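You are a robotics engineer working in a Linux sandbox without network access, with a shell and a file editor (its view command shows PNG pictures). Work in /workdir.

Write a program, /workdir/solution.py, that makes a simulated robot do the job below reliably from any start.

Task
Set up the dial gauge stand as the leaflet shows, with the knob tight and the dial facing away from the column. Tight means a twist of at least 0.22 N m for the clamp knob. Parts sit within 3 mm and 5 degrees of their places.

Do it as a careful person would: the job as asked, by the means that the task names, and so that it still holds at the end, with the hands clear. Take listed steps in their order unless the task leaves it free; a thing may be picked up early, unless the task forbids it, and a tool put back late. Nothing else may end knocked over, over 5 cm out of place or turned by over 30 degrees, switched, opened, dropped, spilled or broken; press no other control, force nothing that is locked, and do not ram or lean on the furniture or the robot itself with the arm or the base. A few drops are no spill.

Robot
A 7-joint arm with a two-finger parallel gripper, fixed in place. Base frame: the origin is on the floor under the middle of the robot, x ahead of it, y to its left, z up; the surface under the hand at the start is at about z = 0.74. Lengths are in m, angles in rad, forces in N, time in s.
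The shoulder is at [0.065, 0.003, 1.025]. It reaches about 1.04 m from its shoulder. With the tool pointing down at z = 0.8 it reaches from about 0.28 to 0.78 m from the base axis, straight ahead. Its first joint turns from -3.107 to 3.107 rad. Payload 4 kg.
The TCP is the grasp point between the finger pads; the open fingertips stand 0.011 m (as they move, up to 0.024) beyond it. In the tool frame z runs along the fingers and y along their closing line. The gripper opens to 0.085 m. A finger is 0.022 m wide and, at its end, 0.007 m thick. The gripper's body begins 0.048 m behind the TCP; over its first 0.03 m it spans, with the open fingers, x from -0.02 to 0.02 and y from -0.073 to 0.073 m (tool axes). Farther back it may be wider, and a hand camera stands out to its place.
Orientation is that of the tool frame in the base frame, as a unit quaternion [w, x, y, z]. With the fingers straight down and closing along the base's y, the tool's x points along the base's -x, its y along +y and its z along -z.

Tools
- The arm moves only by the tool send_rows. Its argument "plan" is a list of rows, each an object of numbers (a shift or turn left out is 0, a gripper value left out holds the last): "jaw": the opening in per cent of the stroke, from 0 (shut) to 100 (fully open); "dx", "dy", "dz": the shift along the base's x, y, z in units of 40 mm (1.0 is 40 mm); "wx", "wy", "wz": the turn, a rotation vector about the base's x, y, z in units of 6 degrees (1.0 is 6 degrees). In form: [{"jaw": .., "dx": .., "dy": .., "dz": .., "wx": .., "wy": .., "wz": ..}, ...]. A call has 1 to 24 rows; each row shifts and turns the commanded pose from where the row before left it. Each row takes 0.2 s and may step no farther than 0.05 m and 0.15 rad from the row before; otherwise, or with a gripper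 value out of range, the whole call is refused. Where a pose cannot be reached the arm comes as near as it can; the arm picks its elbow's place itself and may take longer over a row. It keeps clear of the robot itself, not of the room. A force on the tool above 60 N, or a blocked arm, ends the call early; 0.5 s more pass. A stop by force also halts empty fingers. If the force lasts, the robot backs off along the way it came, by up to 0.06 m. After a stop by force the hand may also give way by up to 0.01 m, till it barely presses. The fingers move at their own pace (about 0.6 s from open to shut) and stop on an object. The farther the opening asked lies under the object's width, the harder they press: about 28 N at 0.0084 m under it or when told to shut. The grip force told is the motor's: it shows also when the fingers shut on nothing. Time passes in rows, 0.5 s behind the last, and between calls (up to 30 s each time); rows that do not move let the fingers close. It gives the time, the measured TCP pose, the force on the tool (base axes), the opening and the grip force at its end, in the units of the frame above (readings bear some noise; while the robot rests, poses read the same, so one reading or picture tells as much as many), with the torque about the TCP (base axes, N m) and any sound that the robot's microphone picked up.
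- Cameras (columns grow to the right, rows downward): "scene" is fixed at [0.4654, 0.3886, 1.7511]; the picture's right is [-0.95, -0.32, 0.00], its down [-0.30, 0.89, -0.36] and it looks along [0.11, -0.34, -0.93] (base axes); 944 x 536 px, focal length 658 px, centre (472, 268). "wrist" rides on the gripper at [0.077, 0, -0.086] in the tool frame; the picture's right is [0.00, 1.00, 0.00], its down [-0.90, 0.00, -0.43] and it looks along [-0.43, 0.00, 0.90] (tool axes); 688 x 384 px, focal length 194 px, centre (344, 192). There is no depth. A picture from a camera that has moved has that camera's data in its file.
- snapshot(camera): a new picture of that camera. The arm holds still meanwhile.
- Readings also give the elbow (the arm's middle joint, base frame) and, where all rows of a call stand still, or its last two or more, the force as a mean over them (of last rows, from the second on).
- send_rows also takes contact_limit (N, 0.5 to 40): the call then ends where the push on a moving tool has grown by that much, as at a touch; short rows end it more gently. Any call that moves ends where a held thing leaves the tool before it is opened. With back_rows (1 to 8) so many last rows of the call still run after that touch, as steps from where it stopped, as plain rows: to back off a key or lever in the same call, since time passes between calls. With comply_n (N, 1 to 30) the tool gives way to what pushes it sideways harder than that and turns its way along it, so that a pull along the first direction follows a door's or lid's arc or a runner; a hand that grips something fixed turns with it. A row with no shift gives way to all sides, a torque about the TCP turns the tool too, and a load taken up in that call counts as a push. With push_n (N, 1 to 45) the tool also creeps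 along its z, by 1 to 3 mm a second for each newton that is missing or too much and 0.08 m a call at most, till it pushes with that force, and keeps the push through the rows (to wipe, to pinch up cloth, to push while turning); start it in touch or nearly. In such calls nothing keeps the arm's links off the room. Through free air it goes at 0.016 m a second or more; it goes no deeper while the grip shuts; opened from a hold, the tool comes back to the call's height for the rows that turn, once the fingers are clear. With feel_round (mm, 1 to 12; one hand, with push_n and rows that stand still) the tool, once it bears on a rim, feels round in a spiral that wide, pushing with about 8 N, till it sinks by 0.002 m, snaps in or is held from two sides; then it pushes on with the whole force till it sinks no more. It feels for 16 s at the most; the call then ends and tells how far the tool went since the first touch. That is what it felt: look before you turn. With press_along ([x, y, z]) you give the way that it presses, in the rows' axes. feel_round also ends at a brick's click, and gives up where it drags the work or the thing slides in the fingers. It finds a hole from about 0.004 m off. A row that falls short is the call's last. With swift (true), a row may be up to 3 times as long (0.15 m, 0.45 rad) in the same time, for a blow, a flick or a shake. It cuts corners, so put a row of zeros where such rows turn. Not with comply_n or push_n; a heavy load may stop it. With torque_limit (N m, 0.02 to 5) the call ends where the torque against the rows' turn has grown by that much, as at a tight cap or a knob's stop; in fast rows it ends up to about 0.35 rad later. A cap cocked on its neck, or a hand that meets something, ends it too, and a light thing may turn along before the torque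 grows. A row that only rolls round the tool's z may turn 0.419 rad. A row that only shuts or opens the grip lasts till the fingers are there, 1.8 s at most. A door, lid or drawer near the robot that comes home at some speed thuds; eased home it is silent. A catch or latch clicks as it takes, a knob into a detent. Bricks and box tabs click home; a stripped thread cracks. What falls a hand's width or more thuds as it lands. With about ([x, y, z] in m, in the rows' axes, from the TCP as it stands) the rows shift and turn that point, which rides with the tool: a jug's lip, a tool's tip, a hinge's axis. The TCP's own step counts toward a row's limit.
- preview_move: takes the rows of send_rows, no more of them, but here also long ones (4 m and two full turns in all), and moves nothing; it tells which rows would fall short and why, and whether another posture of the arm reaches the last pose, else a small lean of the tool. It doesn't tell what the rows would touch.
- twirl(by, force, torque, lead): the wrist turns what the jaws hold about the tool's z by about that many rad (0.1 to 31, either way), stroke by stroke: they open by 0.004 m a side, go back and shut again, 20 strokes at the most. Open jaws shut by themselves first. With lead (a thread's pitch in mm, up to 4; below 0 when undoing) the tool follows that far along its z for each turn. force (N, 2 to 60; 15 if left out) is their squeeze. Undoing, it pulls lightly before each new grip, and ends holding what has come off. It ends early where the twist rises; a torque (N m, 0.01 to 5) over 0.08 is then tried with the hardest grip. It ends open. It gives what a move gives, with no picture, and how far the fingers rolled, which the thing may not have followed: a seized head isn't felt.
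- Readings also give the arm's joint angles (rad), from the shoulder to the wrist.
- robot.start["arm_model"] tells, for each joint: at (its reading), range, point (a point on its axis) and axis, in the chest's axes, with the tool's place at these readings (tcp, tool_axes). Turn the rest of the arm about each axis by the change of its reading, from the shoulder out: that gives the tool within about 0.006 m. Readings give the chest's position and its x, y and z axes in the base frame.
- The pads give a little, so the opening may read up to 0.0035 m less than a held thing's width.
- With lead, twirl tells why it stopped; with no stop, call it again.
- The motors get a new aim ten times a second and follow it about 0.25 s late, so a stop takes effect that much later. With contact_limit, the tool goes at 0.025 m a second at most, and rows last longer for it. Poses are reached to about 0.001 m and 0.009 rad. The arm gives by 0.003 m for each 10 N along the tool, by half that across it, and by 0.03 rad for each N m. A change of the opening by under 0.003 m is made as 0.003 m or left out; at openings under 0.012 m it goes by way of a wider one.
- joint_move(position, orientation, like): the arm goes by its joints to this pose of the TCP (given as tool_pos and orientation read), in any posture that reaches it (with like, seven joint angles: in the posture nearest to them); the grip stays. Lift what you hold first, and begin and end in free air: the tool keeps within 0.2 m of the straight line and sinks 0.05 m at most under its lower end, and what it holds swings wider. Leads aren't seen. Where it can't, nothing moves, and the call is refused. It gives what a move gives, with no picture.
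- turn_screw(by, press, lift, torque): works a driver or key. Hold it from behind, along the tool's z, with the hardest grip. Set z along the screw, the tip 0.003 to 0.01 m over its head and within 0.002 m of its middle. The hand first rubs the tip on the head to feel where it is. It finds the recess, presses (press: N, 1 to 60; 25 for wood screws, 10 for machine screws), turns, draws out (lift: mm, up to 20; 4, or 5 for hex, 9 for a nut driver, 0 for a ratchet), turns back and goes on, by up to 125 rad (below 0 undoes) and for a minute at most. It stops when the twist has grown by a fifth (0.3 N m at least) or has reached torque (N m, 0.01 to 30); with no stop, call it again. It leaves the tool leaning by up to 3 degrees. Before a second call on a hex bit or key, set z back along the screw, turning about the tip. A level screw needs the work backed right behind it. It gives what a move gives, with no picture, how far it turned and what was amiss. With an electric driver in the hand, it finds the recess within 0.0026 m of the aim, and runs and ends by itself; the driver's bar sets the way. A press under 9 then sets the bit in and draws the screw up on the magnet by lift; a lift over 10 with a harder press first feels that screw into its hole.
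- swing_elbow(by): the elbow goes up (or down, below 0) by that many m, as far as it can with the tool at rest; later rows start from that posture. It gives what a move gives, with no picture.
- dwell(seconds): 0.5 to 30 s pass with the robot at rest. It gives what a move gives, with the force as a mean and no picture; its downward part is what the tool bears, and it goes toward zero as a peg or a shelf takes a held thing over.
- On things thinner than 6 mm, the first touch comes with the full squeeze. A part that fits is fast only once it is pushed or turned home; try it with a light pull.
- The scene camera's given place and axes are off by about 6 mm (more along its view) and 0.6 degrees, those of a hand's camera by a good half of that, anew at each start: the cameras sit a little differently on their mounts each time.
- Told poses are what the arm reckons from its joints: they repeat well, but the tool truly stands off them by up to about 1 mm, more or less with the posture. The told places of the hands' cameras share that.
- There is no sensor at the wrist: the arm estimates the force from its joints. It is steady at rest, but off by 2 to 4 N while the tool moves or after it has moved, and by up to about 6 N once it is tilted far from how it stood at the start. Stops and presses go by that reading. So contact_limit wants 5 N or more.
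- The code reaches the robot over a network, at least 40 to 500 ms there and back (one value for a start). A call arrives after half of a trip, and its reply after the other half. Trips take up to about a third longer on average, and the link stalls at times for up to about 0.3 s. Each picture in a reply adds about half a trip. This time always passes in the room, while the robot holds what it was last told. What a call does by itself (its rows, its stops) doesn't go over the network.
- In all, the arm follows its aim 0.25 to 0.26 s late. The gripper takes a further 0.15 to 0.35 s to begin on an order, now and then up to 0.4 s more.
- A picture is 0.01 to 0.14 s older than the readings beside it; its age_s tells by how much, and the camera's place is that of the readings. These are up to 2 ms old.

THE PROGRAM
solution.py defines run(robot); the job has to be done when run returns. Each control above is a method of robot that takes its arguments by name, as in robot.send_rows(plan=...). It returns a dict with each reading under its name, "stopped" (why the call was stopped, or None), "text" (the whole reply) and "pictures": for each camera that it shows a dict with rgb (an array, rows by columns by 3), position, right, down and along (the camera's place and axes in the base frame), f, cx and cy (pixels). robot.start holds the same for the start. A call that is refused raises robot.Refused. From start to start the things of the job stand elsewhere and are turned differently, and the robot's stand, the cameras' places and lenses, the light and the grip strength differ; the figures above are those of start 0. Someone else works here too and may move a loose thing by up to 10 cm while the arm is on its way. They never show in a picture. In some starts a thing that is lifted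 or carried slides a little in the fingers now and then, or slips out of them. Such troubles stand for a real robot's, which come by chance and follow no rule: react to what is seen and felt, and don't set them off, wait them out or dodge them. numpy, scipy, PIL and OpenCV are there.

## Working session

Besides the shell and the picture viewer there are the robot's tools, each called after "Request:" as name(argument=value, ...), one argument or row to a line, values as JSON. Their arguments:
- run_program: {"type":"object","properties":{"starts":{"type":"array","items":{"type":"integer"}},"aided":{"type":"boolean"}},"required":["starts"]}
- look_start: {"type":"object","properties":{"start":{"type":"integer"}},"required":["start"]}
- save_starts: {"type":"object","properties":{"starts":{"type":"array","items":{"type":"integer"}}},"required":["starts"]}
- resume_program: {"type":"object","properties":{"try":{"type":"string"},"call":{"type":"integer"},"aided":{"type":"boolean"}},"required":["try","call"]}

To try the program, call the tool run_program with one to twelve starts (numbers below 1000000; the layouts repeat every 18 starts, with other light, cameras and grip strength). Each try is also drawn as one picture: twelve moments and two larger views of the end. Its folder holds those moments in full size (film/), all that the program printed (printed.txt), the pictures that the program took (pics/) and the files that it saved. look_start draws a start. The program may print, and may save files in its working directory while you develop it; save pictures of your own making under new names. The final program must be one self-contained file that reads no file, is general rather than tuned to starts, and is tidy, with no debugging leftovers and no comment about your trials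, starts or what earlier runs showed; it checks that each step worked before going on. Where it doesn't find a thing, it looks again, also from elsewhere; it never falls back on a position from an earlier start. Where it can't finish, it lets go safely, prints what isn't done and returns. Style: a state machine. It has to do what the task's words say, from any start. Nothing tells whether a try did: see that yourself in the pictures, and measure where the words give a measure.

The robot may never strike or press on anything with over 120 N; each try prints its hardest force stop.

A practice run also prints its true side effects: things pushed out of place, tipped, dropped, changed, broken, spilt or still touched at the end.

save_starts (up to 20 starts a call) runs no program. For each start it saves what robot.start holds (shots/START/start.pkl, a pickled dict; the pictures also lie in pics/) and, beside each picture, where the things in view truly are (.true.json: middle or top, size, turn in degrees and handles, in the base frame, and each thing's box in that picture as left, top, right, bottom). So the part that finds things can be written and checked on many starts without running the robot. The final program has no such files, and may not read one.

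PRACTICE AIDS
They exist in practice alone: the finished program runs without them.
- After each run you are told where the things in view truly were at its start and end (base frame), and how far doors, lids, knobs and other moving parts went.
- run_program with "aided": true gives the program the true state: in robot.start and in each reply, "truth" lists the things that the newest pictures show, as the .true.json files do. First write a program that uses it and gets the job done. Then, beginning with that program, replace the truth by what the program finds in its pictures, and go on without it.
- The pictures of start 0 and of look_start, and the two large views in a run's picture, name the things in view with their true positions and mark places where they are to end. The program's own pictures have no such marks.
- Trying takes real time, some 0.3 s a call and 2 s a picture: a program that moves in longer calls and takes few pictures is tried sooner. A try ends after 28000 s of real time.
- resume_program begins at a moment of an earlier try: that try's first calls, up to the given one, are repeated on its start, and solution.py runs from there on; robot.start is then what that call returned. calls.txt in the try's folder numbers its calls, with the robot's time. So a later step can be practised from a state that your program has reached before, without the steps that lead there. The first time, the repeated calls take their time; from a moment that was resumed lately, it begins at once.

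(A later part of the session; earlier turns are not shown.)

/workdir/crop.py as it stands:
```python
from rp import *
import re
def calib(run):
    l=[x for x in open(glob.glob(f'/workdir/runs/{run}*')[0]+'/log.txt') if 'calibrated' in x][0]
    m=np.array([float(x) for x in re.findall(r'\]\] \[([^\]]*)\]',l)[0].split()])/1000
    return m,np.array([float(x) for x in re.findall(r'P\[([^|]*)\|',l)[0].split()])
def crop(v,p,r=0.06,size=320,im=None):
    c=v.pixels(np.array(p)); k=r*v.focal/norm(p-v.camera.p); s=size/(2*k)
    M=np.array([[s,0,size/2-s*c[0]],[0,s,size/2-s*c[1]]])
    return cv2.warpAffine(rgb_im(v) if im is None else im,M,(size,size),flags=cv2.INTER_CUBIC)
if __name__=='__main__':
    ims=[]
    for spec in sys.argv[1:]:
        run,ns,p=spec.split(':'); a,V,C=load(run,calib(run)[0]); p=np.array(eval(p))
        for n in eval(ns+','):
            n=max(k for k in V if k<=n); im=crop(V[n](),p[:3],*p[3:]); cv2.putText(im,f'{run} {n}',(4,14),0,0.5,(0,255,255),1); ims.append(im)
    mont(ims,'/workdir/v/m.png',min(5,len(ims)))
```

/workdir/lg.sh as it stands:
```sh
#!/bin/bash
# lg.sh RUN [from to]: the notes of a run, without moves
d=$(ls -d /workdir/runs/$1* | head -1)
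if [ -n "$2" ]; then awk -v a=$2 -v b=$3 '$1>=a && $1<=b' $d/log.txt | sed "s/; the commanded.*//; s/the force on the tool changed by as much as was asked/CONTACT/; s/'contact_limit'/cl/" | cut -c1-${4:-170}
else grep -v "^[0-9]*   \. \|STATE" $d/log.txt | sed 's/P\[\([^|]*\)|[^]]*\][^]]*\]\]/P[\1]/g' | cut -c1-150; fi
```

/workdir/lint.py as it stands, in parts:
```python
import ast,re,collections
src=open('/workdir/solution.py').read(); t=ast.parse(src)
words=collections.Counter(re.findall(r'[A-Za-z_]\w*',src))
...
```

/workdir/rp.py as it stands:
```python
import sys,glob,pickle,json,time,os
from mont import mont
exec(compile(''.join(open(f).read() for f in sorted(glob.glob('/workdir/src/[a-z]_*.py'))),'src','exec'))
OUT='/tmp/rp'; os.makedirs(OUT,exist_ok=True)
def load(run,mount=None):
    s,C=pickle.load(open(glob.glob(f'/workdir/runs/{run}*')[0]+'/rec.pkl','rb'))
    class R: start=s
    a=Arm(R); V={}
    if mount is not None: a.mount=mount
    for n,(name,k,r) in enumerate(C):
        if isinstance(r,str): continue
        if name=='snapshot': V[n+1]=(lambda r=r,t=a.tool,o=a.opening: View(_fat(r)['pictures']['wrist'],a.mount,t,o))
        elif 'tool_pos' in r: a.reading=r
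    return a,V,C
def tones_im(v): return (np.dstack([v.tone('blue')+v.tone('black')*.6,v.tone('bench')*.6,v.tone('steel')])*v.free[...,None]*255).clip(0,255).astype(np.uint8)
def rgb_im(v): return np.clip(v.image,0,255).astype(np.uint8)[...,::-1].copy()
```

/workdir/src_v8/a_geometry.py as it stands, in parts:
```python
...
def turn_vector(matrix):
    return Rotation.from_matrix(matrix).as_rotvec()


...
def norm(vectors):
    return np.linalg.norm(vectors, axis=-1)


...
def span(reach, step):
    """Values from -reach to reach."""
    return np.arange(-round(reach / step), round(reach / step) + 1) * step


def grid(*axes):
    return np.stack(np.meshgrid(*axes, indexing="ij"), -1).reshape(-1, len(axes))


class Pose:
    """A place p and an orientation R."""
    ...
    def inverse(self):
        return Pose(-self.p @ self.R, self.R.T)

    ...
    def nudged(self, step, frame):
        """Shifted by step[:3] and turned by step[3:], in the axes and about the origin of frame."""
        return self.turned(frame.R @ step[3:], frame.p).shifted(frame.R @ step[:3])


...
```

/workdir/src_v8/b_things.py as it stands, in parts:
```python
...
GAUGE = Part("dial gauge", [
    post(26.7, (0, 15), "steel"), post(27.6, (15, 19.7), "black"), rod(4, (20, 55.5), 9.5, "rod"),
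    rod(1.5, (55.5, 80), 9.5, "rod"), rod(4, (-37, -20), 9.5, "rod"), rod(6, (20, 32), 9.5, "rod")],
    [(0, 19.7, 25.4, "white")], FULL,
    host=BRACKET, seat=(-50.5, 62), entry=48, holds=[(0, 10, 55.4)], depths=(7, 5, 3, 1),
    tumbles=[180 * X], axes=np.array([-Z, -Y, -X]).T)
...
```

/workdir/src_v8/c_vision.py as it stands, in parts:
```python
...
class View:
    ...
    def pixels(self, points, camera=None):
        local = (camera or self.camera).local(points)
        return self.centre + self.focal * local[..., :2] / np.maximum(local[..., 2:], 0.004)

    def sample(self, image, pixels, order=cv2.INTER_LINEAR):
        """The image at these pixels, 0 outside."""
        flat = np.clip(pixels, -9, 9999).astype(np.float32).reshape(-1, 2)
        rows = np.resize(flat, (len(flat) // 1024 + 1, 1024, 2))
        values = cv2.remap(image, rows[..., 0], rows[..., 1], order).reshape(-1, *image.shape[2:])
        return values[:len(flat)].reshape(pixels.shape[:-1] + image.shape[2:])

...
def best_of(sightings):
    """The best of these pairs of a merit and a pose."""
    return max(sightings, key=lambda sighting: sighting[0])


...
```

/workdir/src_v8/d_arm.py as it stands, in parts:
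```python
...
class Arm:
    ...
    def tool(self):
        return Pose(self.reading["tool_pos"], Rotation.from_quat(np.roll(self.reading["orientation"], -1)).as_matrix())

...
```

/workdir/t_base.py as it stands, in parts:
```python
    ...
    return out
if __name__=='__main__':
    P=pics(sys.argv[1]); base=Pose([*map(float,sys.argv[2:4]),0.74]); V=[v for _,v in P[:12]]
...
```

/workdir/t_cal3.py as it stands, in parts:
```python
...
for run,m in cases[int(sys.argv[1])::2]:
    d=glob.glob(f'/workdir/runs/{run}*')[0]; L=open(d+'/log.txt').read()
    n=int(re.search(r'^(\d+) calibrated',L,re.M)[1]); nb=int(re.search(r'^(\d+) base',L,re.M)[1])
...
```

View /workdir/v/m.png

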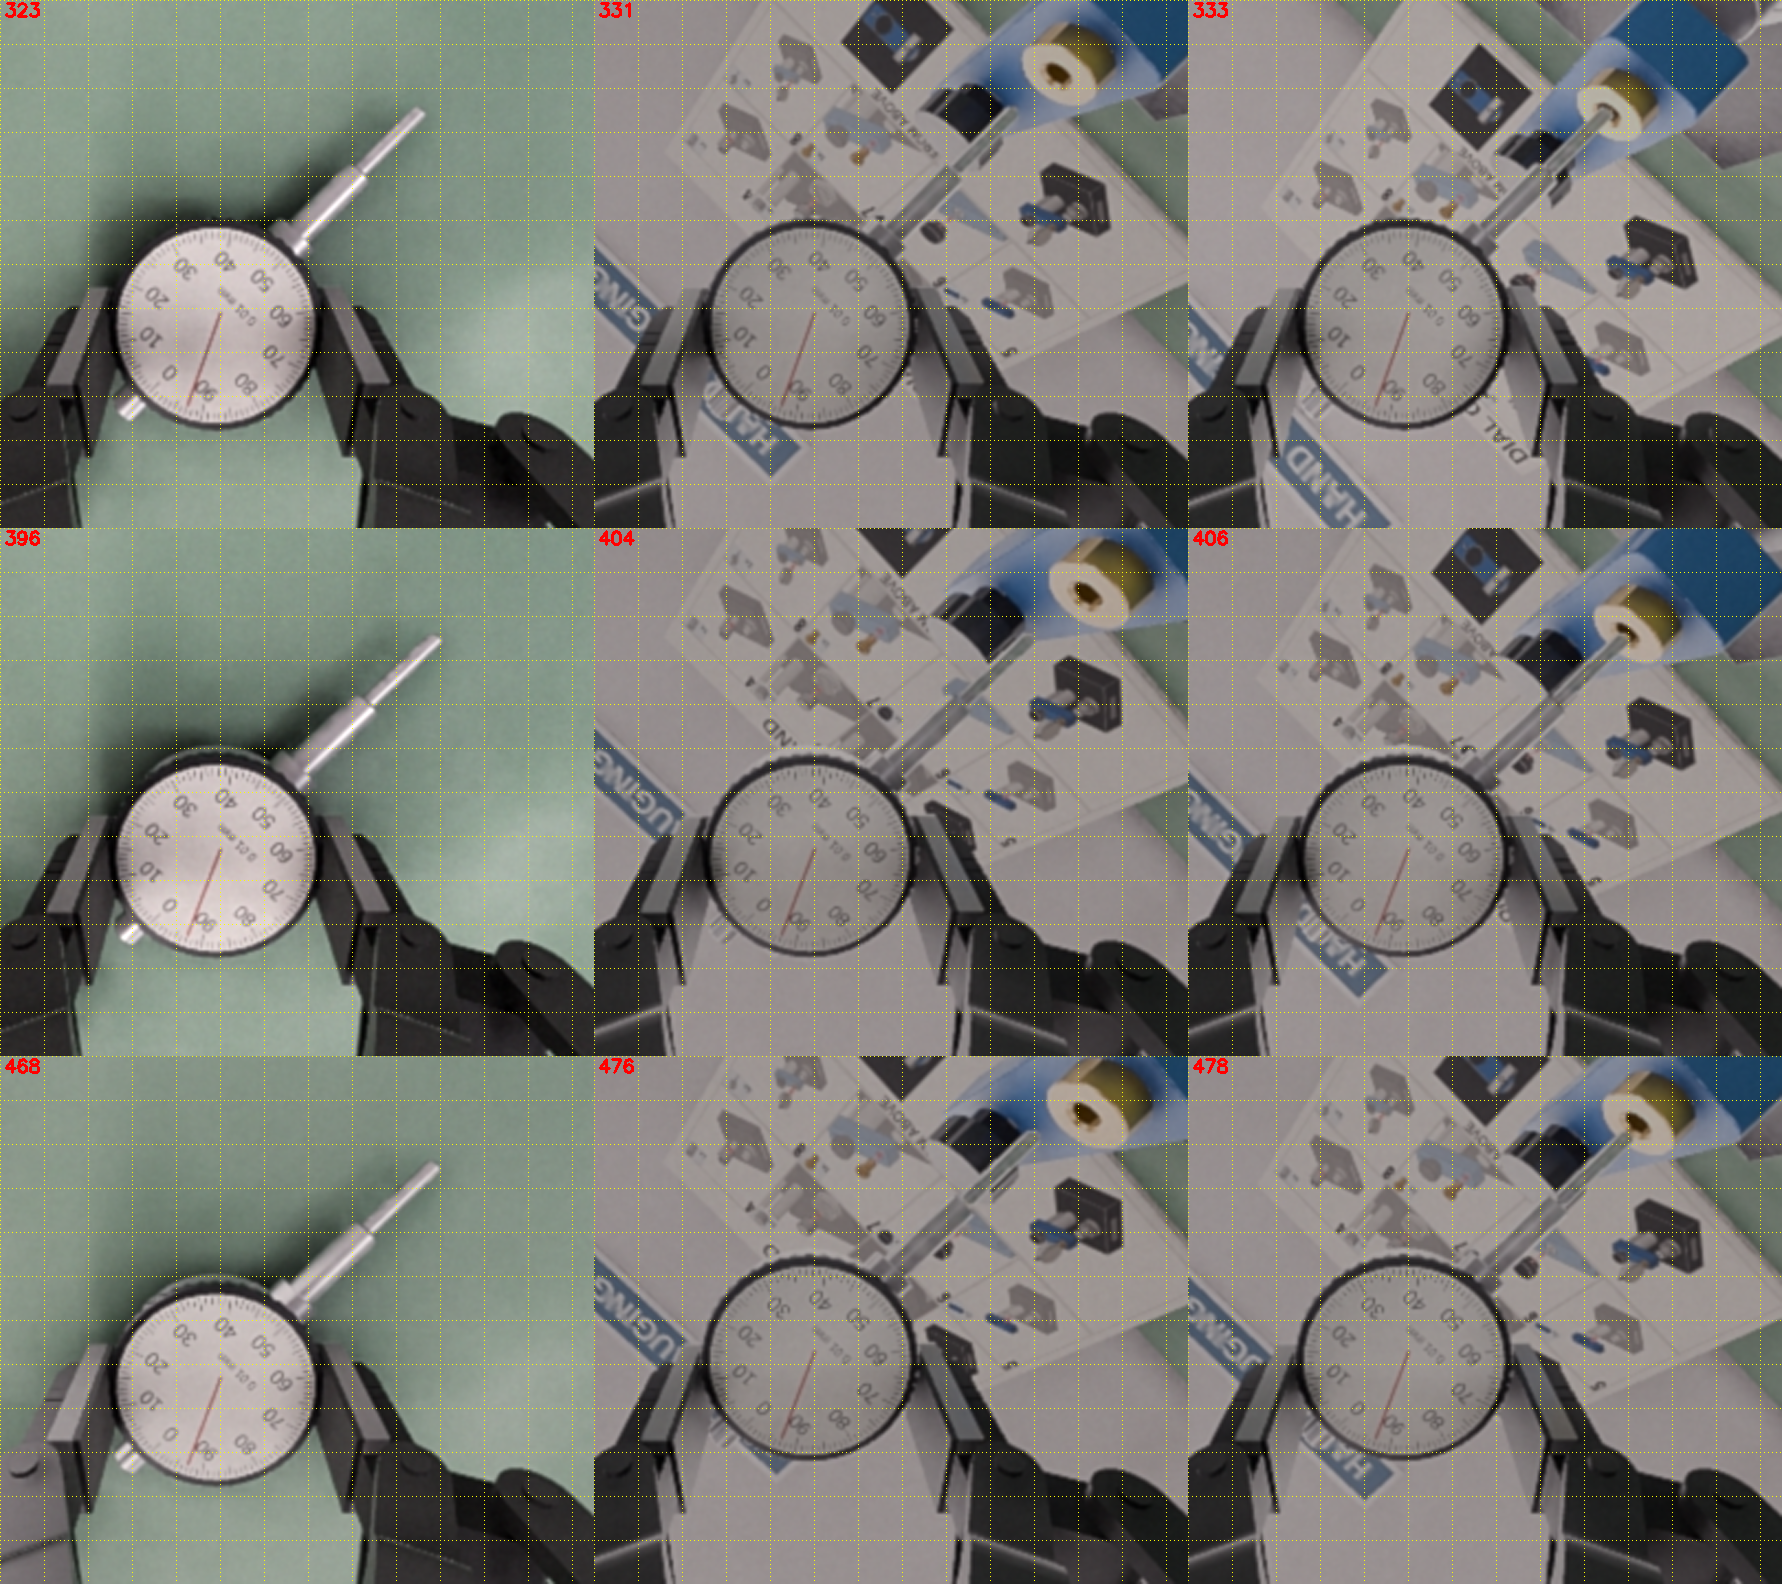

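```bash
cd /workdir && sed -n 60,96p src/z_dev.py && cat > t_dump.py <<'E'
import sys,os,pickle,shutil
d='/workdir/runs/'+sys.argv[1]
src=open(d+'/solution.py').read()
out='/tmp/rp_'+sys.argv[1]; os.makedirs(out,exist_ok=True)
G={'__name__':'sol'}
exec(compile(src,'sol','exec'),G)
G['OUT']=out; G['REPLAY']=(d,10**6); G['draw']=lambda *a,**k:None
last={}; rec=[]
oi=G['Outline'].__init__
def init(s,view,part,pose,blockers):
    oi(s,view,part,pose,blockers); last.update(n=len(G['_calls']),pose=(pose.p,pose.R),mount=view.mount.copy())
G['Outline'].__init__=init
fh=G['Job'].follow_held
def follow_held(s,view):
    before=s.held
    try: fh(s,view)
    finally:
        if s.part is G['GAUGE']: rec.append(dict(last,m=len(G['_calls']),before=(before.p,before.R),after=(s.held.p,s.held.R)))
G['Job'].follow_held=follow_held
try: G['run'](None)
except BaseException as e: print('exc',repr(e))
os.makedirs('/workdir/gd',exist_ok=True)
pickle.dump(rec,open('/workdir/gd/'+sys.argv[1]+'.pkl','wb')); print(sys.argv[1],len(rec),len(G['_calls']))
shutil.rmtree(out)
E
time python t_dump.py 038_start234
```

```text
                except self.Refused as e: r = e; _calls.append((name, k, str(e)))
            if isinstance(r, Exception): note("  REFUSED", name, str(r)); raise r
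            if name != "snapshot":
                rows = k.get("plan") or []
                s = np.array([sum(w.get(a, 0) for w in rows) for a in ("dx", "dy", "dz")]) * 40
                note("  .", name, "%dx%s" % (len(rows), s.round(1)) if rows else "", {a: b for a, b in k.items() if a not in ("plan", "position", "orientation", "like")} or "",
                     r.get("tool_pos"), "F", r.get("force"), "w", r.get("width"), r.get("finger_force"), "t", r.get("clock"), r.get("stopped") or "")
            return r
        return call
DROP = {}
_dropped, _rng, _carry = set(), [], Job.carry
def _carry2(job):
    arm = job.arm
    if not _rng: _rng.append(np.random.default_rng(int(np.asarray(arm.robot.start["pictures"]["wrist"]["rgb"]).sum())))
    key = job.part.name.split()[-1]
    if key in _dropped or not job.offset: return _carry(job)
    _dropped.add(key)
    if _rng[0].random() >= DROP.get(key, 0): return _carry(job)
    swing = arm.swing
    def part_way(goal):
        j0 = np.array(arm.reading["joint angles"]); s = _rng[0].uniform(0.1, 1)
        swing(arm.tool_at(j0 + s * (arm.joints_for(goal) - j0))); pose = arm.tool * job.held
        arm.grip(job.plan.grip.width + 0.008); arm.do("dwell", seconds=1)
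        note("DROPPED", key, s, pose, [(t["centre"], t["yaw"], t["tilt"], t["foot_top_z"]) for t in arm.reading.get("truth", []) if t["name"] == job.part.name])
        return False
    arm.swing = part_way
    try: return _carry(job)
    finally: del arm.swing
Job.carry = _carry2
_run = run
def run(robot):
    rec = Recorder(robot, REPLAY); t = time.process_time()
    try: _run(rec)
    except Done: pass
    except Exception: note(traceback.format_exc()); print(traceback.format_exc()[-600:])
    note("cpu", time.process_time() - t)
    if robot: pickle.dump((_slim(rec.start), _calls), open(OUT + "/rec.pkl", "wb"))
The stand is set up.
038_start234 1 200
real	0m39.385s
user	0m40.713s
sys	0m1.648s
```

```bash
cd /workdir && export OMP_NUM_THREADS=1 OPENBLAS_NUM_THREADS=1 && (ls runs | grep -E "^0(30|31|32|33|37|38)_" | xargs -P 2 -n 1 timeout 400 python t_dump.py > dump.log 2>&1); grep -v "stand is\|Setback" dump.log | tr '\n' ';'
```

```text
Still running in the background as job /tmp/bash_jobs.1000/08f5a44f47a5 (pid 14945).
```

```bash
cd /workdir && grep -E "STATE (APPROACH|GRASP|ALIGN|SEAT|RECOVER|PUSH|PARK)|SETBACK|grasped|plan |hover|sight flanged|left the tool" runs/038_start240/log.txt | awk '$1>=160 && $1<440' | cut -c1-200
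```

```text
172 STATE APPROACH flanged bush
172 plan fit 0.03256 P[0.6959 -0.1077 0.8288|x [ 0.97 -0.26  0.  ] z [ 0.  0. -1.]] P[0.6525 0.1409 0.8808|x [1. 0. 0.] z [ 0.  0. -1.]]
177 hover 0.6094 0.1131 [0.09 0.07 0.  ] 0
177 STATE GRASP flanged bush
181 grasped 0.6429 0.0215 [-0.72 -0.99  0.22] [ 0.21 -0.14 -0.18]
185   . send_rows 1x[  0.   0. -20.] {'contact_limit': 10} [0.6535 0.1401 0.9188] F [-0.3 1 0.6] w 0 14.7 t 517.8 stopped in row 1: the held thing left the tool; the commanded pose is now the measured
185 SETBACK it is not in the fingers
185 STATE RECOVER flanged bush
192 sight flanged bush 0.8955 P[0.6944 0.0067 0.7678|x [-1.  0. -0.] z [ 0.  0. -1.]] [0.4134 0 0.4833 0 0.8955 0 0 0.1404]
198 sight flanged bush 0.8041 P[0.6940 0.0062 0.7678|x [-1.  0. -0.] z [ 0.  0. -1.]] [0.3375 0 0 0.4904 0 0 0.8041 0 0 0 0]
204 STATE APPROACH flanged bush
204 plan park 24.53 P[0.6940 0.0062 0.7681|x [1. 0. 0.] z [ 0.  0. -1.]] P[0.5600 -0.0400 0.7681|x [1. 0. 0.] z [ 0.  0. -1.]]
211 hover 0.785 0.6478 [0.38 0.52 0.  ] 0
211 STATE GRASP flanged bush
215 grasped 0.5877 0.0215 [ 0.08 -1.02 -0.58] [-0.11 -0.34 -0.23]
219 STATE PARK flanged bush
228 sight flanged bush 0.8363 P[0.5597 -0.0400 0.7678|x [-1.  0. -0.] z [ 0.  0. -1.]] [0.3081 0 0 0.4286 0 0 0.8363 0 0 0 0]
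228 STATE APPROACH flanged bush
228 plan park 5.324 P[0.5737 -0.0400 0.7791|x [ 0.79  0.   -0.61] z [-0.61  0.   -0.79]] P[0.5278 -0.0586 0.7634|x [0.38 0.22 0.9 ] z [ 0.78  0.45 -0.44]]
233 hover 0.7426 1.034 [-0.88 -0.54  0.  ] 0
233 STATE GRASP flanged bush
237 grasped 0.7229 0.0139 [-0.39 -0.59  0.27] [-0.04  0.05 -0.11]
245 STATE PARK flanged bush
259 sight flanged bush 0.9042 P[0.5394 -0.0531 0.7469|x [ 0.17  0.09 -0.98] z [0.86 0.47 0.2 ]] [0.221 0 0 0.9042 0 0 0.2892 0 0 0 0]
259 STATE APPROACH flanged bush
259 plan fit 2.571 P[0.5750 -0.0338 0.7710|x [ 0.66  0.36 -0.66] z [-0.58 -0.31 -0.75]] P[0.6390 0.1483 0.8825|x [ 0.7  -0.38  0.61] z [ 0.53 -0.29 -0.79]]
265 hover 0.7037 1.215 [-0.68  0.78  0.  ] -3.474
265 STATE GRASP flanged bush
268 SETBACK it is not in the fingers
268 STATE RECOVER flanged bush
277 sight flanged bush 0.768 P[0.5317 -0.0500 0.7469|x [ 0.19  0.03 -0.98] z [0.97 0.13 0.2 ]] [0.2162 0 0 0.768 0 0 0.2828 0 0 0 0]
277 STATE APPROACH flanged bush
277 plan park 1.425 P[0.5649 -0.0454 0.7720|x [ 0.89  0.12 -0.44] z [-0.44 -0.06 -0.9 ]] P[0.5444 -0.0690 0.7779|x [0.53 0.3  0.79] z [ 0.69  0.4  -0.61]]
282 hover 0.5836 2.153 [1.32 0.39 0.  ] -2.704
282 STATE GRASP flanged bush
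286 grasped 0.6276 0.0211 [-0.02 -0.1  -0.55] [0.02 0.16 0.32]
287   . send_rows 4x[ 0.  0. 25.]  [0.5662 -0.0465 0.7962] F [-0.6 0.6 -0.2] w 0 14.8 t 804.3 stopped in row 4: the held thing left the tool; the commanded pose is now the measured one
287 SETBACK it is not in the fingers
287 STATE RECOVER flanged bush
296 sight flanged bush 0.8221 P[0.5316 -0.0490 0.7469|x [ 0.19  0.02 -0.98] z [0.97 0.12 0.2 ]] [0.2099 0 0 0.8221 0 0 0.2844 0 0 0 0]
296 STATE APPROACH flanged bush
296 plan park 1.424 P[0.5649 -0.0448 0.7720|x [ 0.89  0.11 -0.44] z [-0.44 -0.05 -0.9 ]] P[0.5444 -0.0690 0.7779|x [0.53 0.3  0.79] z [ 0.69  0.4  -0.61]]
301 hover 0.5942 1.415 [1.36 0.38 0.  ] -0.02495
301 STATE GRASP flanged bush
305 grasped 0.6653 0.0211 [-0.15  0.67 -0.55] [ 0.01 -0.09  0.76]
308   . joint_move   [0.5426 -0.0058 0.848] F [-0.6 0.2 1.5] w 0 17 t 855.7 the held thing left the tool; the commanded pose is now the measured one
308 SETBACK it is not in the fingers
308 STATE RECOVER flanged bush
316 sight flanged bush 0.9185 P[0.5447 0.0117 0.7678|x [-1.  0. -0.] z [ 0.  0. -1.]] [0.3295 0 0 0.4543 0 0 0.9185 0 0 0 0]
316 STATE APPROACH flanged bush
316 plan park 4.949 P[0.5587 0.0117 0.7791|x [ 0.79  0.   -0.61] z [-0.61  0.   -0.79]] P[0.5278 -0.0586 0.7634|x [0.38 0.22 0.9 ] z [ 0.78  0.45 -0.44]]
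321 hover 0.6733 0.8171 [ 0.17 -0.8   0.  ] 0
321 STATE GRASP flanged bush
325 grasped 0.6891 0.0135 [ 0.25 -0.71 -0.18] [-0.15 -0.06 -0.07]
333 STATE PARK flanged bush
347 sight flanged bush 0.9006 P[0.5389 -0.0520 0.7469|x [ 0.17  0.1  -0.98] z [0.84 0.5  0.2 ]] [0.2413 0 0 0.9006 0 0 0.3301 0 0 0 0]
347 STATE APPROACH flanged bush
347 plan fit 2.447 P[0.5737 -0.0313 0.7710|x [ 0.65  0.38 -0.66] z [-0.57 -0.34 -0.75]] P[0.6390 0.1483 0.8825|x [ 0.7  -0.38  0.61] z [ 0.53 -0.29 -0.79]]
354 hover 0.5741 2.432 [ 1.74 -1.24  0.  ] 5.003
354 STATE GRASP flanged bush
357 SETBACK it is not in the fingers
357 STATE RECOVER flanged bush
366 sight flanged bush 0.432 P[0.5438 -0.0525 0.7678|x [-1.  0. -0.] z [ 0.  0. -1.]] [0.2737 0 0 0.3318 0 0 0.432 0 0 0 0]
372 sight flanged bush 0.7857 P[0.5262 -0.0429 0.7469|x [ 0.16 -0.11 -0.98] z [ 0.81 -0.55  0.2 ]] [0.2985 0 0 0.7857 0 0 0.4527 0 0 0 0.07143]
372 STATE APPROACH flanged bush
372 plan fit 4.11 P[0.5596 -0.0658 0.7710|x [-0.62  0.43  0.66] z [-0.54  0.37 -0.75]] P[0.6522 0.1564 0.8825|x [-0.02  0.79 -0.61] z [ 0.02 -0.61 -0.79]]
378 hover 0.8094 0.18 [-0.1  -0.03  0.  ] -0.1466
378 STATE GRASP flanged bush
382 grasped 0.6379 0.0211 [-1.01  0.13  0.28] [0.05 0.21 0.72]
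388 STATE ALIGN flanged bush
390 STATE SEAT flanged bush
394 STATE APPROACH dial gauge
394 plan park 2.505 P[0.7919 0.0236 0.7649|x [0.96 0.12 0.26] z [ 0.26  0.03 -0.97]] P[0.5590 -0.0362 0.7649|x [ 0.25 -0.93  0.26] z [ 0.07 -0.25 -0.97]]
400 hover 0.5051 1.393 [-0.67  0.01  0.  ] -0.5696
400 STATE GRASP dial gauge
404 grasped 0.8342 0.0551 [ 0.66 -0.89 -0.1 ] [-0.06  0.07  1.34]
406   . send_rows 3x[ 0.  0. 50.]  [0.7898 0.0241 0.8385] F [-0.8 0.2 1.2] w 0.0033 0.2 t 1091 stopped in row 3: the held thing left the tool; the commanded pose is now the measured one
406 SETBACK it is not in the fingers
406 STATE RECOVER dial gauge
414 STATE APPROACH dial gauge
414 plan park 2.498 P[0.7884 0.0167 0.7649|x [0.96 0.06 0.26] z [ 0.26  0.02 -0.97]] P[0.5590 -0.0362 0.7649|x [ 0.25 -0.93  0.26] z [ 0.07 -0.25 -0.97]]
419 hover 0.5191 0.3485 [-0.08 -0.03  0.  ] -0.2141
419 STATE GRASP dial gauge
423 grasped 0.8401 0.0551 [ 0.54 -0.82 -0.13] [-0.27  0.05  1.67]
428 STATE PARK dial gauge
439 STATE APPROACH dial gauge
439 plan fit 1.628 P[0.5590 -0.0398 0.7634|x [ 0.86 -0.51  0.  ] z [ 0.  0. -1.]] P[0.6394 0.1409 0.8940|x [-0. -0.  1.] z [ 1. -0.  0.]]
```

```bash
cd /workdir && ./lg.sh 038_start240 264 269 200; ./lg.sh 038_start240 353 358 200; ./lg.sh 038_start240 377 383 200; python crop.py "038_start240:259,265,354,378,382:0.55,-0.05,0.75,0.045" "038_start240:282,286,301,305,372:0.545,-0.05,0.75,0.045"
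```

```text
264   . send_rows 4x[ 40.   -1.9 -70. ] {cl: 10} [0.5856 -0.0276 0.7858] F [0 0.5 3.1] w 0.0343 0.1 t 748.6 
265 hover 0.7037 1.215 [-0.68  0.78  0.  ] -3.474
265 STATE GRASP flanged bush
266   . send_rows 1x[ 0.8 -2.1  0. ]  [0.5868 -0.0299 0.786] F [-1.3 -1.2 1.8] w 0.0343 0.1 t 749.8 
267   . send_rows 7x[-11.8  -5.5 -14.9] {cl: 8} [0.5754 -0.0355 0.771] F [0.5 0 2.3] w 0.0343 0.1 t 751.8 
268   . send_rows 1x[0 0 0]  [0.5767 -0.0351 0.7733] F [1.6 0.1 7.3] w 0 11.3 t 757.4 
268 SETBACK it is not in the fingers
268 STATE RECOVER flanged bush
269   . send_rows 1x[0 0 0]  [0.5768 -0.0351 0.7733] F [0.5 -0.2 3] w 0.034 0.1 t 759.1 
353   . send_rows 3x[  0.   0. -50.] {cl: 10} [0.5851 -0.0249 0.7853] F [-0.2 -0.4 2.3] w 0.0337 0 t 977.8 
354 hover 0.5741 2.432 [ 1.74 -1.24  0.  ] 5.003
354 STATE GRASP flanged bush
355   . send_rows 1x[-0.8  2.7  0. ]  [0.5844 -0.0223 0.7861] F [-0.3 0 0.9] w 0.0337 0.2 t 978.9 
356   . send_rows 7x[-10.6  -7.6 -14.9] {cl: 8} [0.5734 -0.0294 0.771] F [1 0.6 1] w 0.0337 0 t 981 
357   . send_rows 1x[0 0 0]  [0.5735 -0.0294 0.7711] F [-0.1 1.6 1.3] w 0 16.7 t 982.3 
357 SETBACK it is not in the fingers
357 STATE RECOVER flanged bush
358   . send_rows 1x[0 0 0]  [0.5736 -0.0294 0.7711] F [-0.1 1.6 1.3] w 0.034 0.1 t 983.5 
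377   . send_rows 3x[ 39.7  -5.1 -50. ] {cl: 10} [0.5697 -0.0731 0.7855] F [0.8 0.5 1.7] w 0.0337 0 t 1031 
378 hover 0.8094 0.18 [-0.1  -0.03  0.  ] -0.1466
378 STATE GRASP flanged bush
379   . send_rows 1x[-0.2 -0.1  0. ]  [0.5699 -0.0733 0.7859] F [0.8 0.5 1.7] w 0.0337 0.1 t 1032 
380   . send_rows 7x[-10.7   7.4 -14.9] {cl: 8} [0.5597 -0.0651 0.7716] F [-1.7 0.6 2] w 0.0337 0 t 1034 
381   . send_rows 1x[0 0 0]  [0.5599 -0.0655 0.772] F [-0.3 0.5 3.2] w 0.0211 20.6 t 1036 
382 grasped 0.6379 0.0211 [-1.01  0.13  0.28] [0.05 0.21 0.72]
383   . send_rows 4x[ 0.  0. 25.]  [0.5596 -0.0654 0.7958] F [0.8 0.2 0.6] w 0.0211 20.7 t 1037 
383 STATE CARRY flanged bush
```

View /workdir/v/m.png

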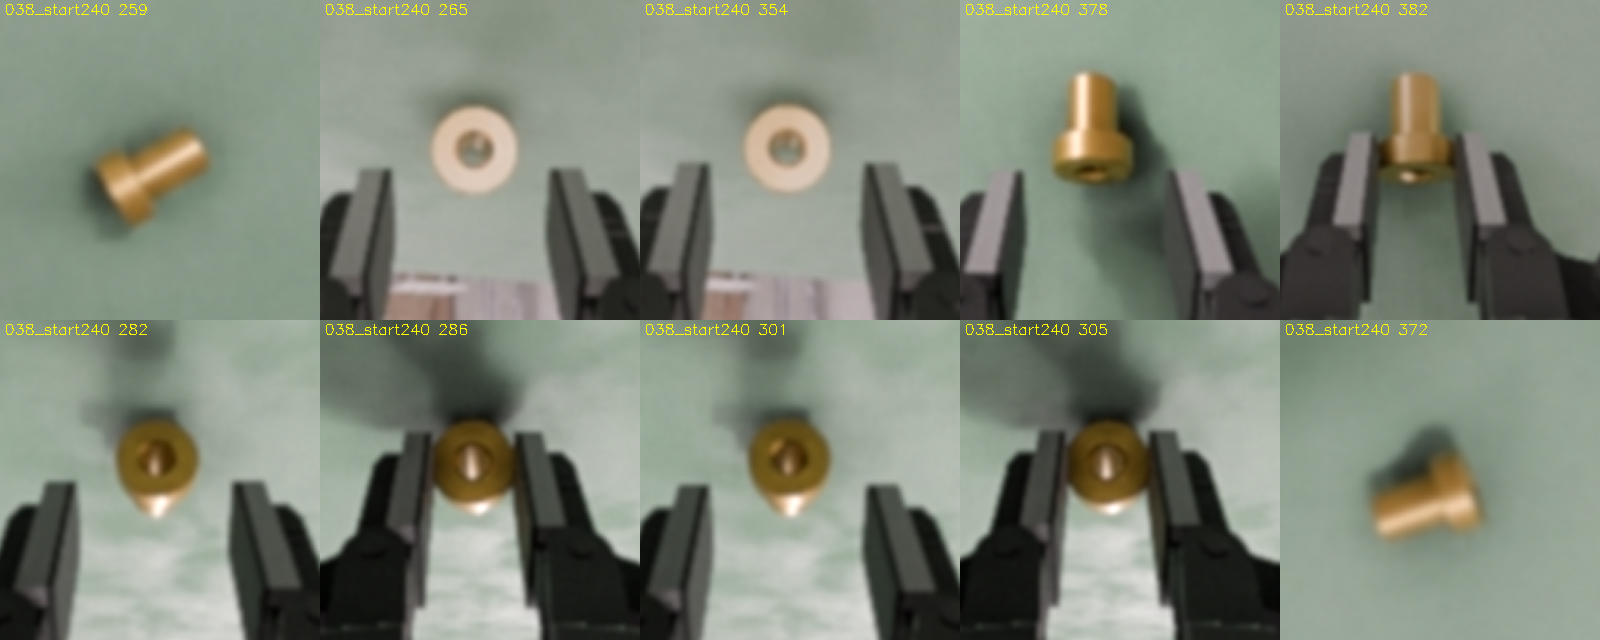

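```bash
cd /workdir && n=$(grep SETBACK runs/038_start237/log.txt | cut -d' ' -f1); ./lg.sh 038_start237 $((n-10)) $((n+22)) 200 | grep -v joint_move; cat dump.log | wc -l
```

```text
117   . send_rows 1x[0 0 0]  [0.7207 0.1407 0.8586] F [-0.6 0.3 0.9] w 0.048 0 t 284.2 
118   . send_rows 5x[-0.6  0.1 34.2]  [0.72 0.1403 0.8872] F [-1.8 0 -1] w 0.048 0.1 t 286.1 
118 STATE CHECK gauge bracket
119 stand 0.8123 [-0.11  0.18  0.  ] 0.04554
119 on seat gauge bracket 0.7927 [0.38 0.01 1.25] [ 0.   -2.03  0.09]
119 STATE CHOOSE gauge bracket
119 STATE APPROACH clamp knob
119 plan fit 0.5562 P[0.7909 -0.0220 0.7694|x [0.97 0.   0.26] z [ 0.26  0.   -0.97]] P[0.7102 0.1403 0.8834|x [0.97 0.   0.26] z [ 0.26  0.   -0.97]]
120   . send_rows 1x[0 0 0]  [0.7204 0.1404 0.8869] F [-1.7 0 -0.9] w 0.0475 0 t 288 
121   . send_rows 2x[ 0.  0. 35.]  [0.7202 0.1405 0.9223] F [-0.8 -0.1 -1.2] w 0.048 0.1 t 289.9 
123   . send_rows 3x[  0.   0. -50.] {cl: 10} [0.7829 -0.0219 0.7981] F [-1 0.1 1] w 0.0475 0 t 295.3 
124 hover 0.7427 0.4157 [-0.23  0.35  0.  ] 0
124 STATE GRASP clamp knob
125   . send_rows 1x[-0.2  0.3  0. ]  [0.783 -0.022 0.7982] F [-1.1 0.2 1.1] w 0.0475 0 t 296.9 
126   . send_rows 10x[  7.7   0.  -28.7] {cl: 8} [0.7895 -0.0214 0.7796] F [-2.1 1.8 0.5] w 0.048 0.1 t 299.7 stopped in row 10: CONTACT
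127   . send_rows 3x[-5.1  0.  18.9]  [0.783 -0.0213 0.7976] F [-0.1 2.1 -0.9] w 0.048 0.1 t 301.2 
127 SETBACK the fingers met something
127 STATE RECOVER clamp knob
127 STATE INSPECT clamp knob
128   . send_rows 1x[0 0 0]  [0.7832 -0.0213 0.7979] F [0.1 2.2 -0.8] w 0.0851 0 t 302.6 
129   . send_rows 2x[ 0.  0. 35.]  [0.7829 -0.0213 0.8317] F [0.5 0.1 1.2] w 0.0851 0.1 t 305.1 
134 on seat clamp knob 0 [0. 0. 3.] [0. 0. 0.]
134 sight clamp knob 0.655 P[0.8244 -0.0064 0.7399|x [1. 0. 0.] z [0. 0. 1.]] [0.655 0.4511 0 0.5793 0.2733 0 0.4094 0.4895 0 0.3784 0.385 0 0]
134 STATE CHOOSE clamp knob
134 STATE APPROACH clamp knob
134 plan fit 2.373 P[0.8191 -0.0094 0.7781|x [-0.84 -0.48 -0.26] z [ 0.22  0.13 -0.97]] P[0.7137 0.1342 0.8921|x [-0.03 -0.97 -0.26] z [ 0.01  0.26 -0.97]]
135   . send_rows 1x[0 0 0]  [0.7503 -0.0573 0.8379] F [-0.6 0.7 0] w 0.0484 0.1 t 322.6 
140   . send_rows 3x[  0.   0. -70.] {cl: 10} [0.8146 -0.0123 0.7986] F [-1.4 0.6 -0.6] w 0.0484 0.1 t 342.4 
141 hover 0.7788 0.662 [0.46 0.48 0.  ] 0
141 STATE GRASP clamp knob
142   . send_rows 1x[0.5 0.5 0. ]  [0.8151 -0.011 0.7986] F [-1.4 1.1 -0.3] w 0.0484 0.1 t 344.1 
143   . send_rows 7x[  4.6   2.7 -20. ] {cl: 8} [0.8199 -0.0082 0.7783] F [-1.4 -0.5 -0.6] w 0.0484 0 t 346.3 
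144   . send_rows 1x[0 0 0]  [0.8198 -0.0085 0.7787] F [-1.2 0.6 1.7] w 0.0361 30.3 t 348.2 
145 grasped 0.844 0.0361 [ 0.37 -0.78  0.5 ] [-0.15 -0.06  0.17]
146   . send_rows 4x[ 0.  0. 25.]  [0.8196 -0.0083 0.8033] F [-0.5 0.3 -0.9] w 0.0361 29.9 t 350.5 
146 STATE CARRY clamp knob
147   . send_rows 3x[ 0.  0. 50.]  [0.8193 -0.0084 0.8526] F [-1 0.9 -1] w 0.0361 29.6 t 352.6 
149   . send_rows 1x[  0.   0. -20.] {cl: 10} [0.7129 0.1344 0.9158] F [0.2 -0.3 -0.1] w 0.0361 29.7 t 357.8 
149 STATE ALIGN clamp knob
32
```

```bash
cd /workdir && python crop.py "038_start237:124,131,134,141,145:0.80,-0.015,0.755,0.07"; python - <<'E'
import pickle
s,C=pickle.load(open('/workdir/runs/038_start237/rec.pkl','rb'))
print(C[125][2]['text'][:900])
E
```

```text
clock: 299.7
tool_pos: [0.7895, -0.0214, 0.7796]
orientation: [-0.001, 0.991, 0.001, 0.131]
force: [-2.1, 1.8, 0.5]
moment: [-0.01, -0.12, -0.15]
width: 0.048
finger_force: 0.1
joint angles: [-0.044, 1.079, -0.017, 0.974, 0.007, 0.826, 0.033]
elbow: [0.4298, -0.021, 1.2243]
joints allow a turn about the tool's z of: [3.491, -3.491]
chest position: [0.0001, -0.0002, 1.025]
chest axes: [[1.0, 0.0, 0.0], [0.0, 1.0, 0.0], [0.0, 0.0, 1.0]]
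stopped in row 10: the force on the tool changed by as much as was asked; the commanded pose now lies on the row's line, as far along as the tool got
```

View /workdir/v/m.png

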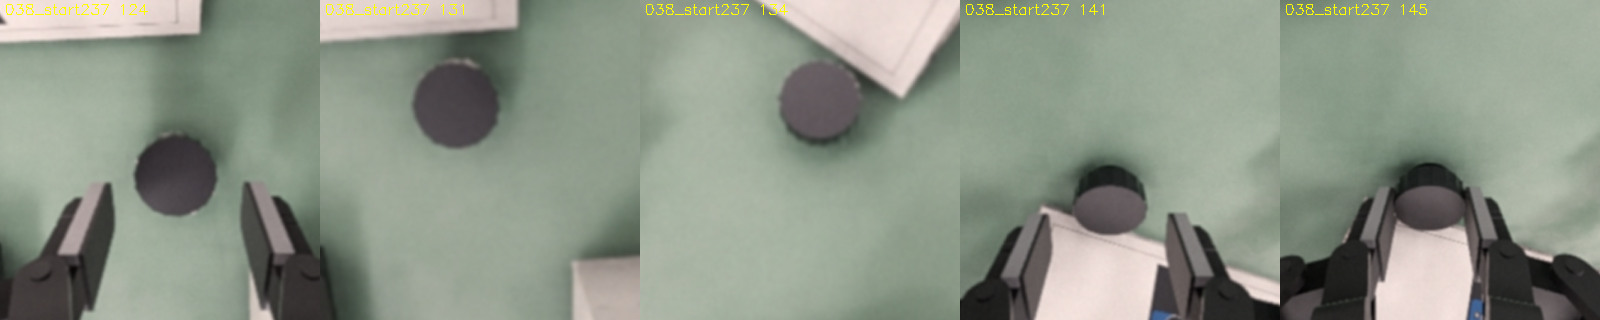

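```bash
cd /workdir && ls gd | wc -l; cat > t_print.py <<'E'
from crop import *
DIAL = grid(span(0.021, 0.0006), span(0.021, 0.0006), [0.0197])
DIAL = DIAL[norm(DIAL[:, :2]) < 0.021]
def reader(view, blur):
    grey = np.log(view.image.mean(2) + 10)
    detail = cv2.GaussianBlur(grey, (0, 0), blur) - cv2.GaussianBlur(grey, (0, 0), 3)
    def read(pose):
        values = view.sample(detail, view.pixels(pose(DIAL)), cv2.INTER_CUBIC)
        return (values - values.mean()) / (values.std() + 1e-9)
    return read
def refine(v0,p0,v,pose,frame,blurs=(1.5,0.7)):
    steps=np.diag([0.0002,0.0002,0.0002,0,0.01,0.005])[[0,1,2,4,5]]
    for blur in blurs:
        want,read=reader(v0,blur)(p0),reader(v,blur)
        for _ in range(10):
            slopes=np.array([read(pose.nudged(s,frame))-read(pose.nudged(-s,frame)) for s in steps]).T/2
            pose=pose.nudged(np.linalg.lstsq(slopes,want-read(pose),rcond=None)[0]@steps,frame)
    return np.mean(want*read(pose)),pose
if __name__=='__main__':
  for f in sorted(glob.glob('gd/*.pkl')):
    run=f[3:-4]; recs=pickle.load(open(f,'rb'))
    if not recs: continue
    a,V,C=load(run,recs[0]['mount'].copy())
    for r in recs:
        a.mount[:]=r['mount']
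        v0,v=V[r['n']](),V[r['m']]()
        p0=Pose(*r['pose']); h0=v0.tool.inverse()*p0
        un=v.tool*h0; edge=v.tool*Pose(*r['after'])
        closing,axis=v.tool.R[:,1],un.R[:,2]
        axes=np.array([np.cross(closing,axis),closing,axis]).T
        hold=GAUGE.holds[0]; tip=np.array([0.08,0,0.0095])
        out=[]
        for st in (un,edge):
            c,p=refine(v0,p0,v,st,Pose(st(hold),axes))
            out.append((c,p))
        c,p=best_of(out)
        def d(p): return '%s %s'%(((p(hold)-un(hold))@axes*1000).round(1),np.degrees(turn_vector(p.R@un.R.T)@axes)[1:].round(1))
        print(run[:3]+run[9:],r['m'],'ncc %.2f %.2f'%(out[0][0],out[1][0]),'print',d(p),'| edge',d(edge),'| tipdiff %.1f'%(norm((p(tip)-edge(tip))[:2])*1000), 'tipmove %.1f'%(norm((p(tip)-un(tip))[:2])*1000))
E
python t_print.py
```

```text
17
03065 238 ncc 0.95 0.95 print [ 0.8 -0.1 -0. ] [-0.1 -0.1] | edge [0. 0. 0.] [0. 0.] | tipdiff 0.2 tipmove 0.2
03067 254 ncc 0.88 0.88 print [ 1.2 -0.3  0.2] [-2.6 -1.5] | edge [0. 0. 0.] [0. 0.] | tipdiff 4.5 tipmove 4.5
03068 211 ncc 0.97 0.97 print [-0.6 -0.8  0.2] [ 0.2 -0. ] | edge [-0.6 -0.8  0.2] [ 0.1 -0.5] | tipdiff 0.7 tipmove 1.0
03071 184 ncc 0.94 0.94 print [ 1.4  0.5 -0.9] [0.7 3.2] | edge [ 1.2  0.5 -0.9] [0.9 3.2] | tipdiff 0.2 tipmove 5.3
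03072 183 ncc 0.97 0.97 print [-2.3  0.5 -3. ] [ 2.9 -0.3] | edge [-2.5  0.4 -3. ] [4.7 0.3] | tipdiff 1.9 tipmove 2.4
03072 185 ncc 0.97 0.97 print [-2.1  0.8 -3.4] [ 3.  -0.2] | edge [-2.1  0.8 -3.6] [3.8 0.6] | tipdiff 1.3 tipmove 2.4
03073 224 ncc 0.92 0.92 print [-0.1  0.1  0.2] [-0.   0.1] | edge [0. 0. 0.] [0. 0.] | tipdiff 0.2 tipmove 0.2
03074 199 ncc 0.99 0.99 print [ 0.7  0.1 -0.7] [-0.1 -0. ] | edge [0. 0. 0.] [0. 0.] | tipdiff 1.0 tipmove 1.0
03088 205 ncc 0.86 0.86 print [-1.3  0.  -0.3] [0.1 0.1] | edge [-1.5  0.  -0.1] [0.2 1. ] | tipdiff 1.3 tipmove 0.5
031201 559 ncc 0.95 0.95 print [ 0.1  0.1 -0.2] [-0.  -0.1] | edge [0. 0. 0.] [0. 0.] | tipdiff 0.2 tipmove 0.2
031203 273 ncc 0.96 0.96 print [-0.5  0.2 -0.5] [-0.1 -0. ] | edge [0. 0. 0.] [0. 0.] | tipdiff 0.3 tipmove 0.3
031204 231 ncc 0.89 0.89 print [-0.4  0.2 -0.6] [ 0.1 -0.1] | edge [0. 0. 0.] [0. 0.] | tipdiff 0.7 tipmove 0.7
031205 475 ncc 0.95 0.95 print [ 1.5  0.3 -1.9] [0.6 4.5] | edge [ 1.3  0.3 -1.8] [0.8 3.5] | tipdiff 1.4 tipmove 7.1
031205 477 ncc 0.94 0.94 print [ 1.3  0.4 -1.5] [0.5 4.5] | edge [ 1.3  0.3 -1.8] [0.8 3.5] | tipdiff 1.5 tipmove 6.8
031206 296 ncc 0.96 0.96 print [-0.1  0.3 -1.1] [-0.3  0.1] | edge [0. 0. 0.] [0. 0.] | tipdiff 0.8 tipmove 0.8
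031208 181 ncc 0.92 0.92 print [ 2.1 -0.7 -0.4] [-1.7  5.9] | edge [ 1.7 -0.4 -0.4] [-0.5  5.9] | tipdiff 1.7 tipmove 7.8
031209 233 ncc 0.94 0.94 print [-1.5  1.2 -0.5] [-0.7  0.2] | edge [-0.8  1.1 -1.1] [0.3 0.5] | tipdiff 2.1 tipmove 1.1
038234 190 ncc 0.99 0.99 print [ 0.1 -0.2 -0.4] [0.1 0.1] | edge [0. 0. 0.] [0. 0.] | tipdiff 0.4 tipmove 0.4
```

```bash
cd /workdir && cat dump.log | grep -v "stand is\|Setback" | tail -8; ps aux | grep t_dump | head; uptime
```

```text
031_start201 1 572
031_start203 1 285
031_start204 1 244
031_start206 1 308
031_start205 2 489
031_start208 1 194
031_start209 1 245
031_start207 1 380
agent    14950  0.0  0.0   3528  2412 ?        S    17:14   0:00 xargs -P 2 -n 1 timeout 400 python t_dump.py
agent    15318  0.0  0.0   7696  3296 ?        S    17:35   0:00 timeout 400 python t_dump.py 032_start200
agent    15342  0.0  0.0   7696  3228 ?        S    17:35   0:00 timeout 400 python t_dump.py 033_start202
agent    15365  0.0  0.0   4320  2696 ?        S    17:36   0:00 grep t_dump
 17:36:08 up 13:35,  0 users,  load average: 2.78, 3.02, 2.55
```

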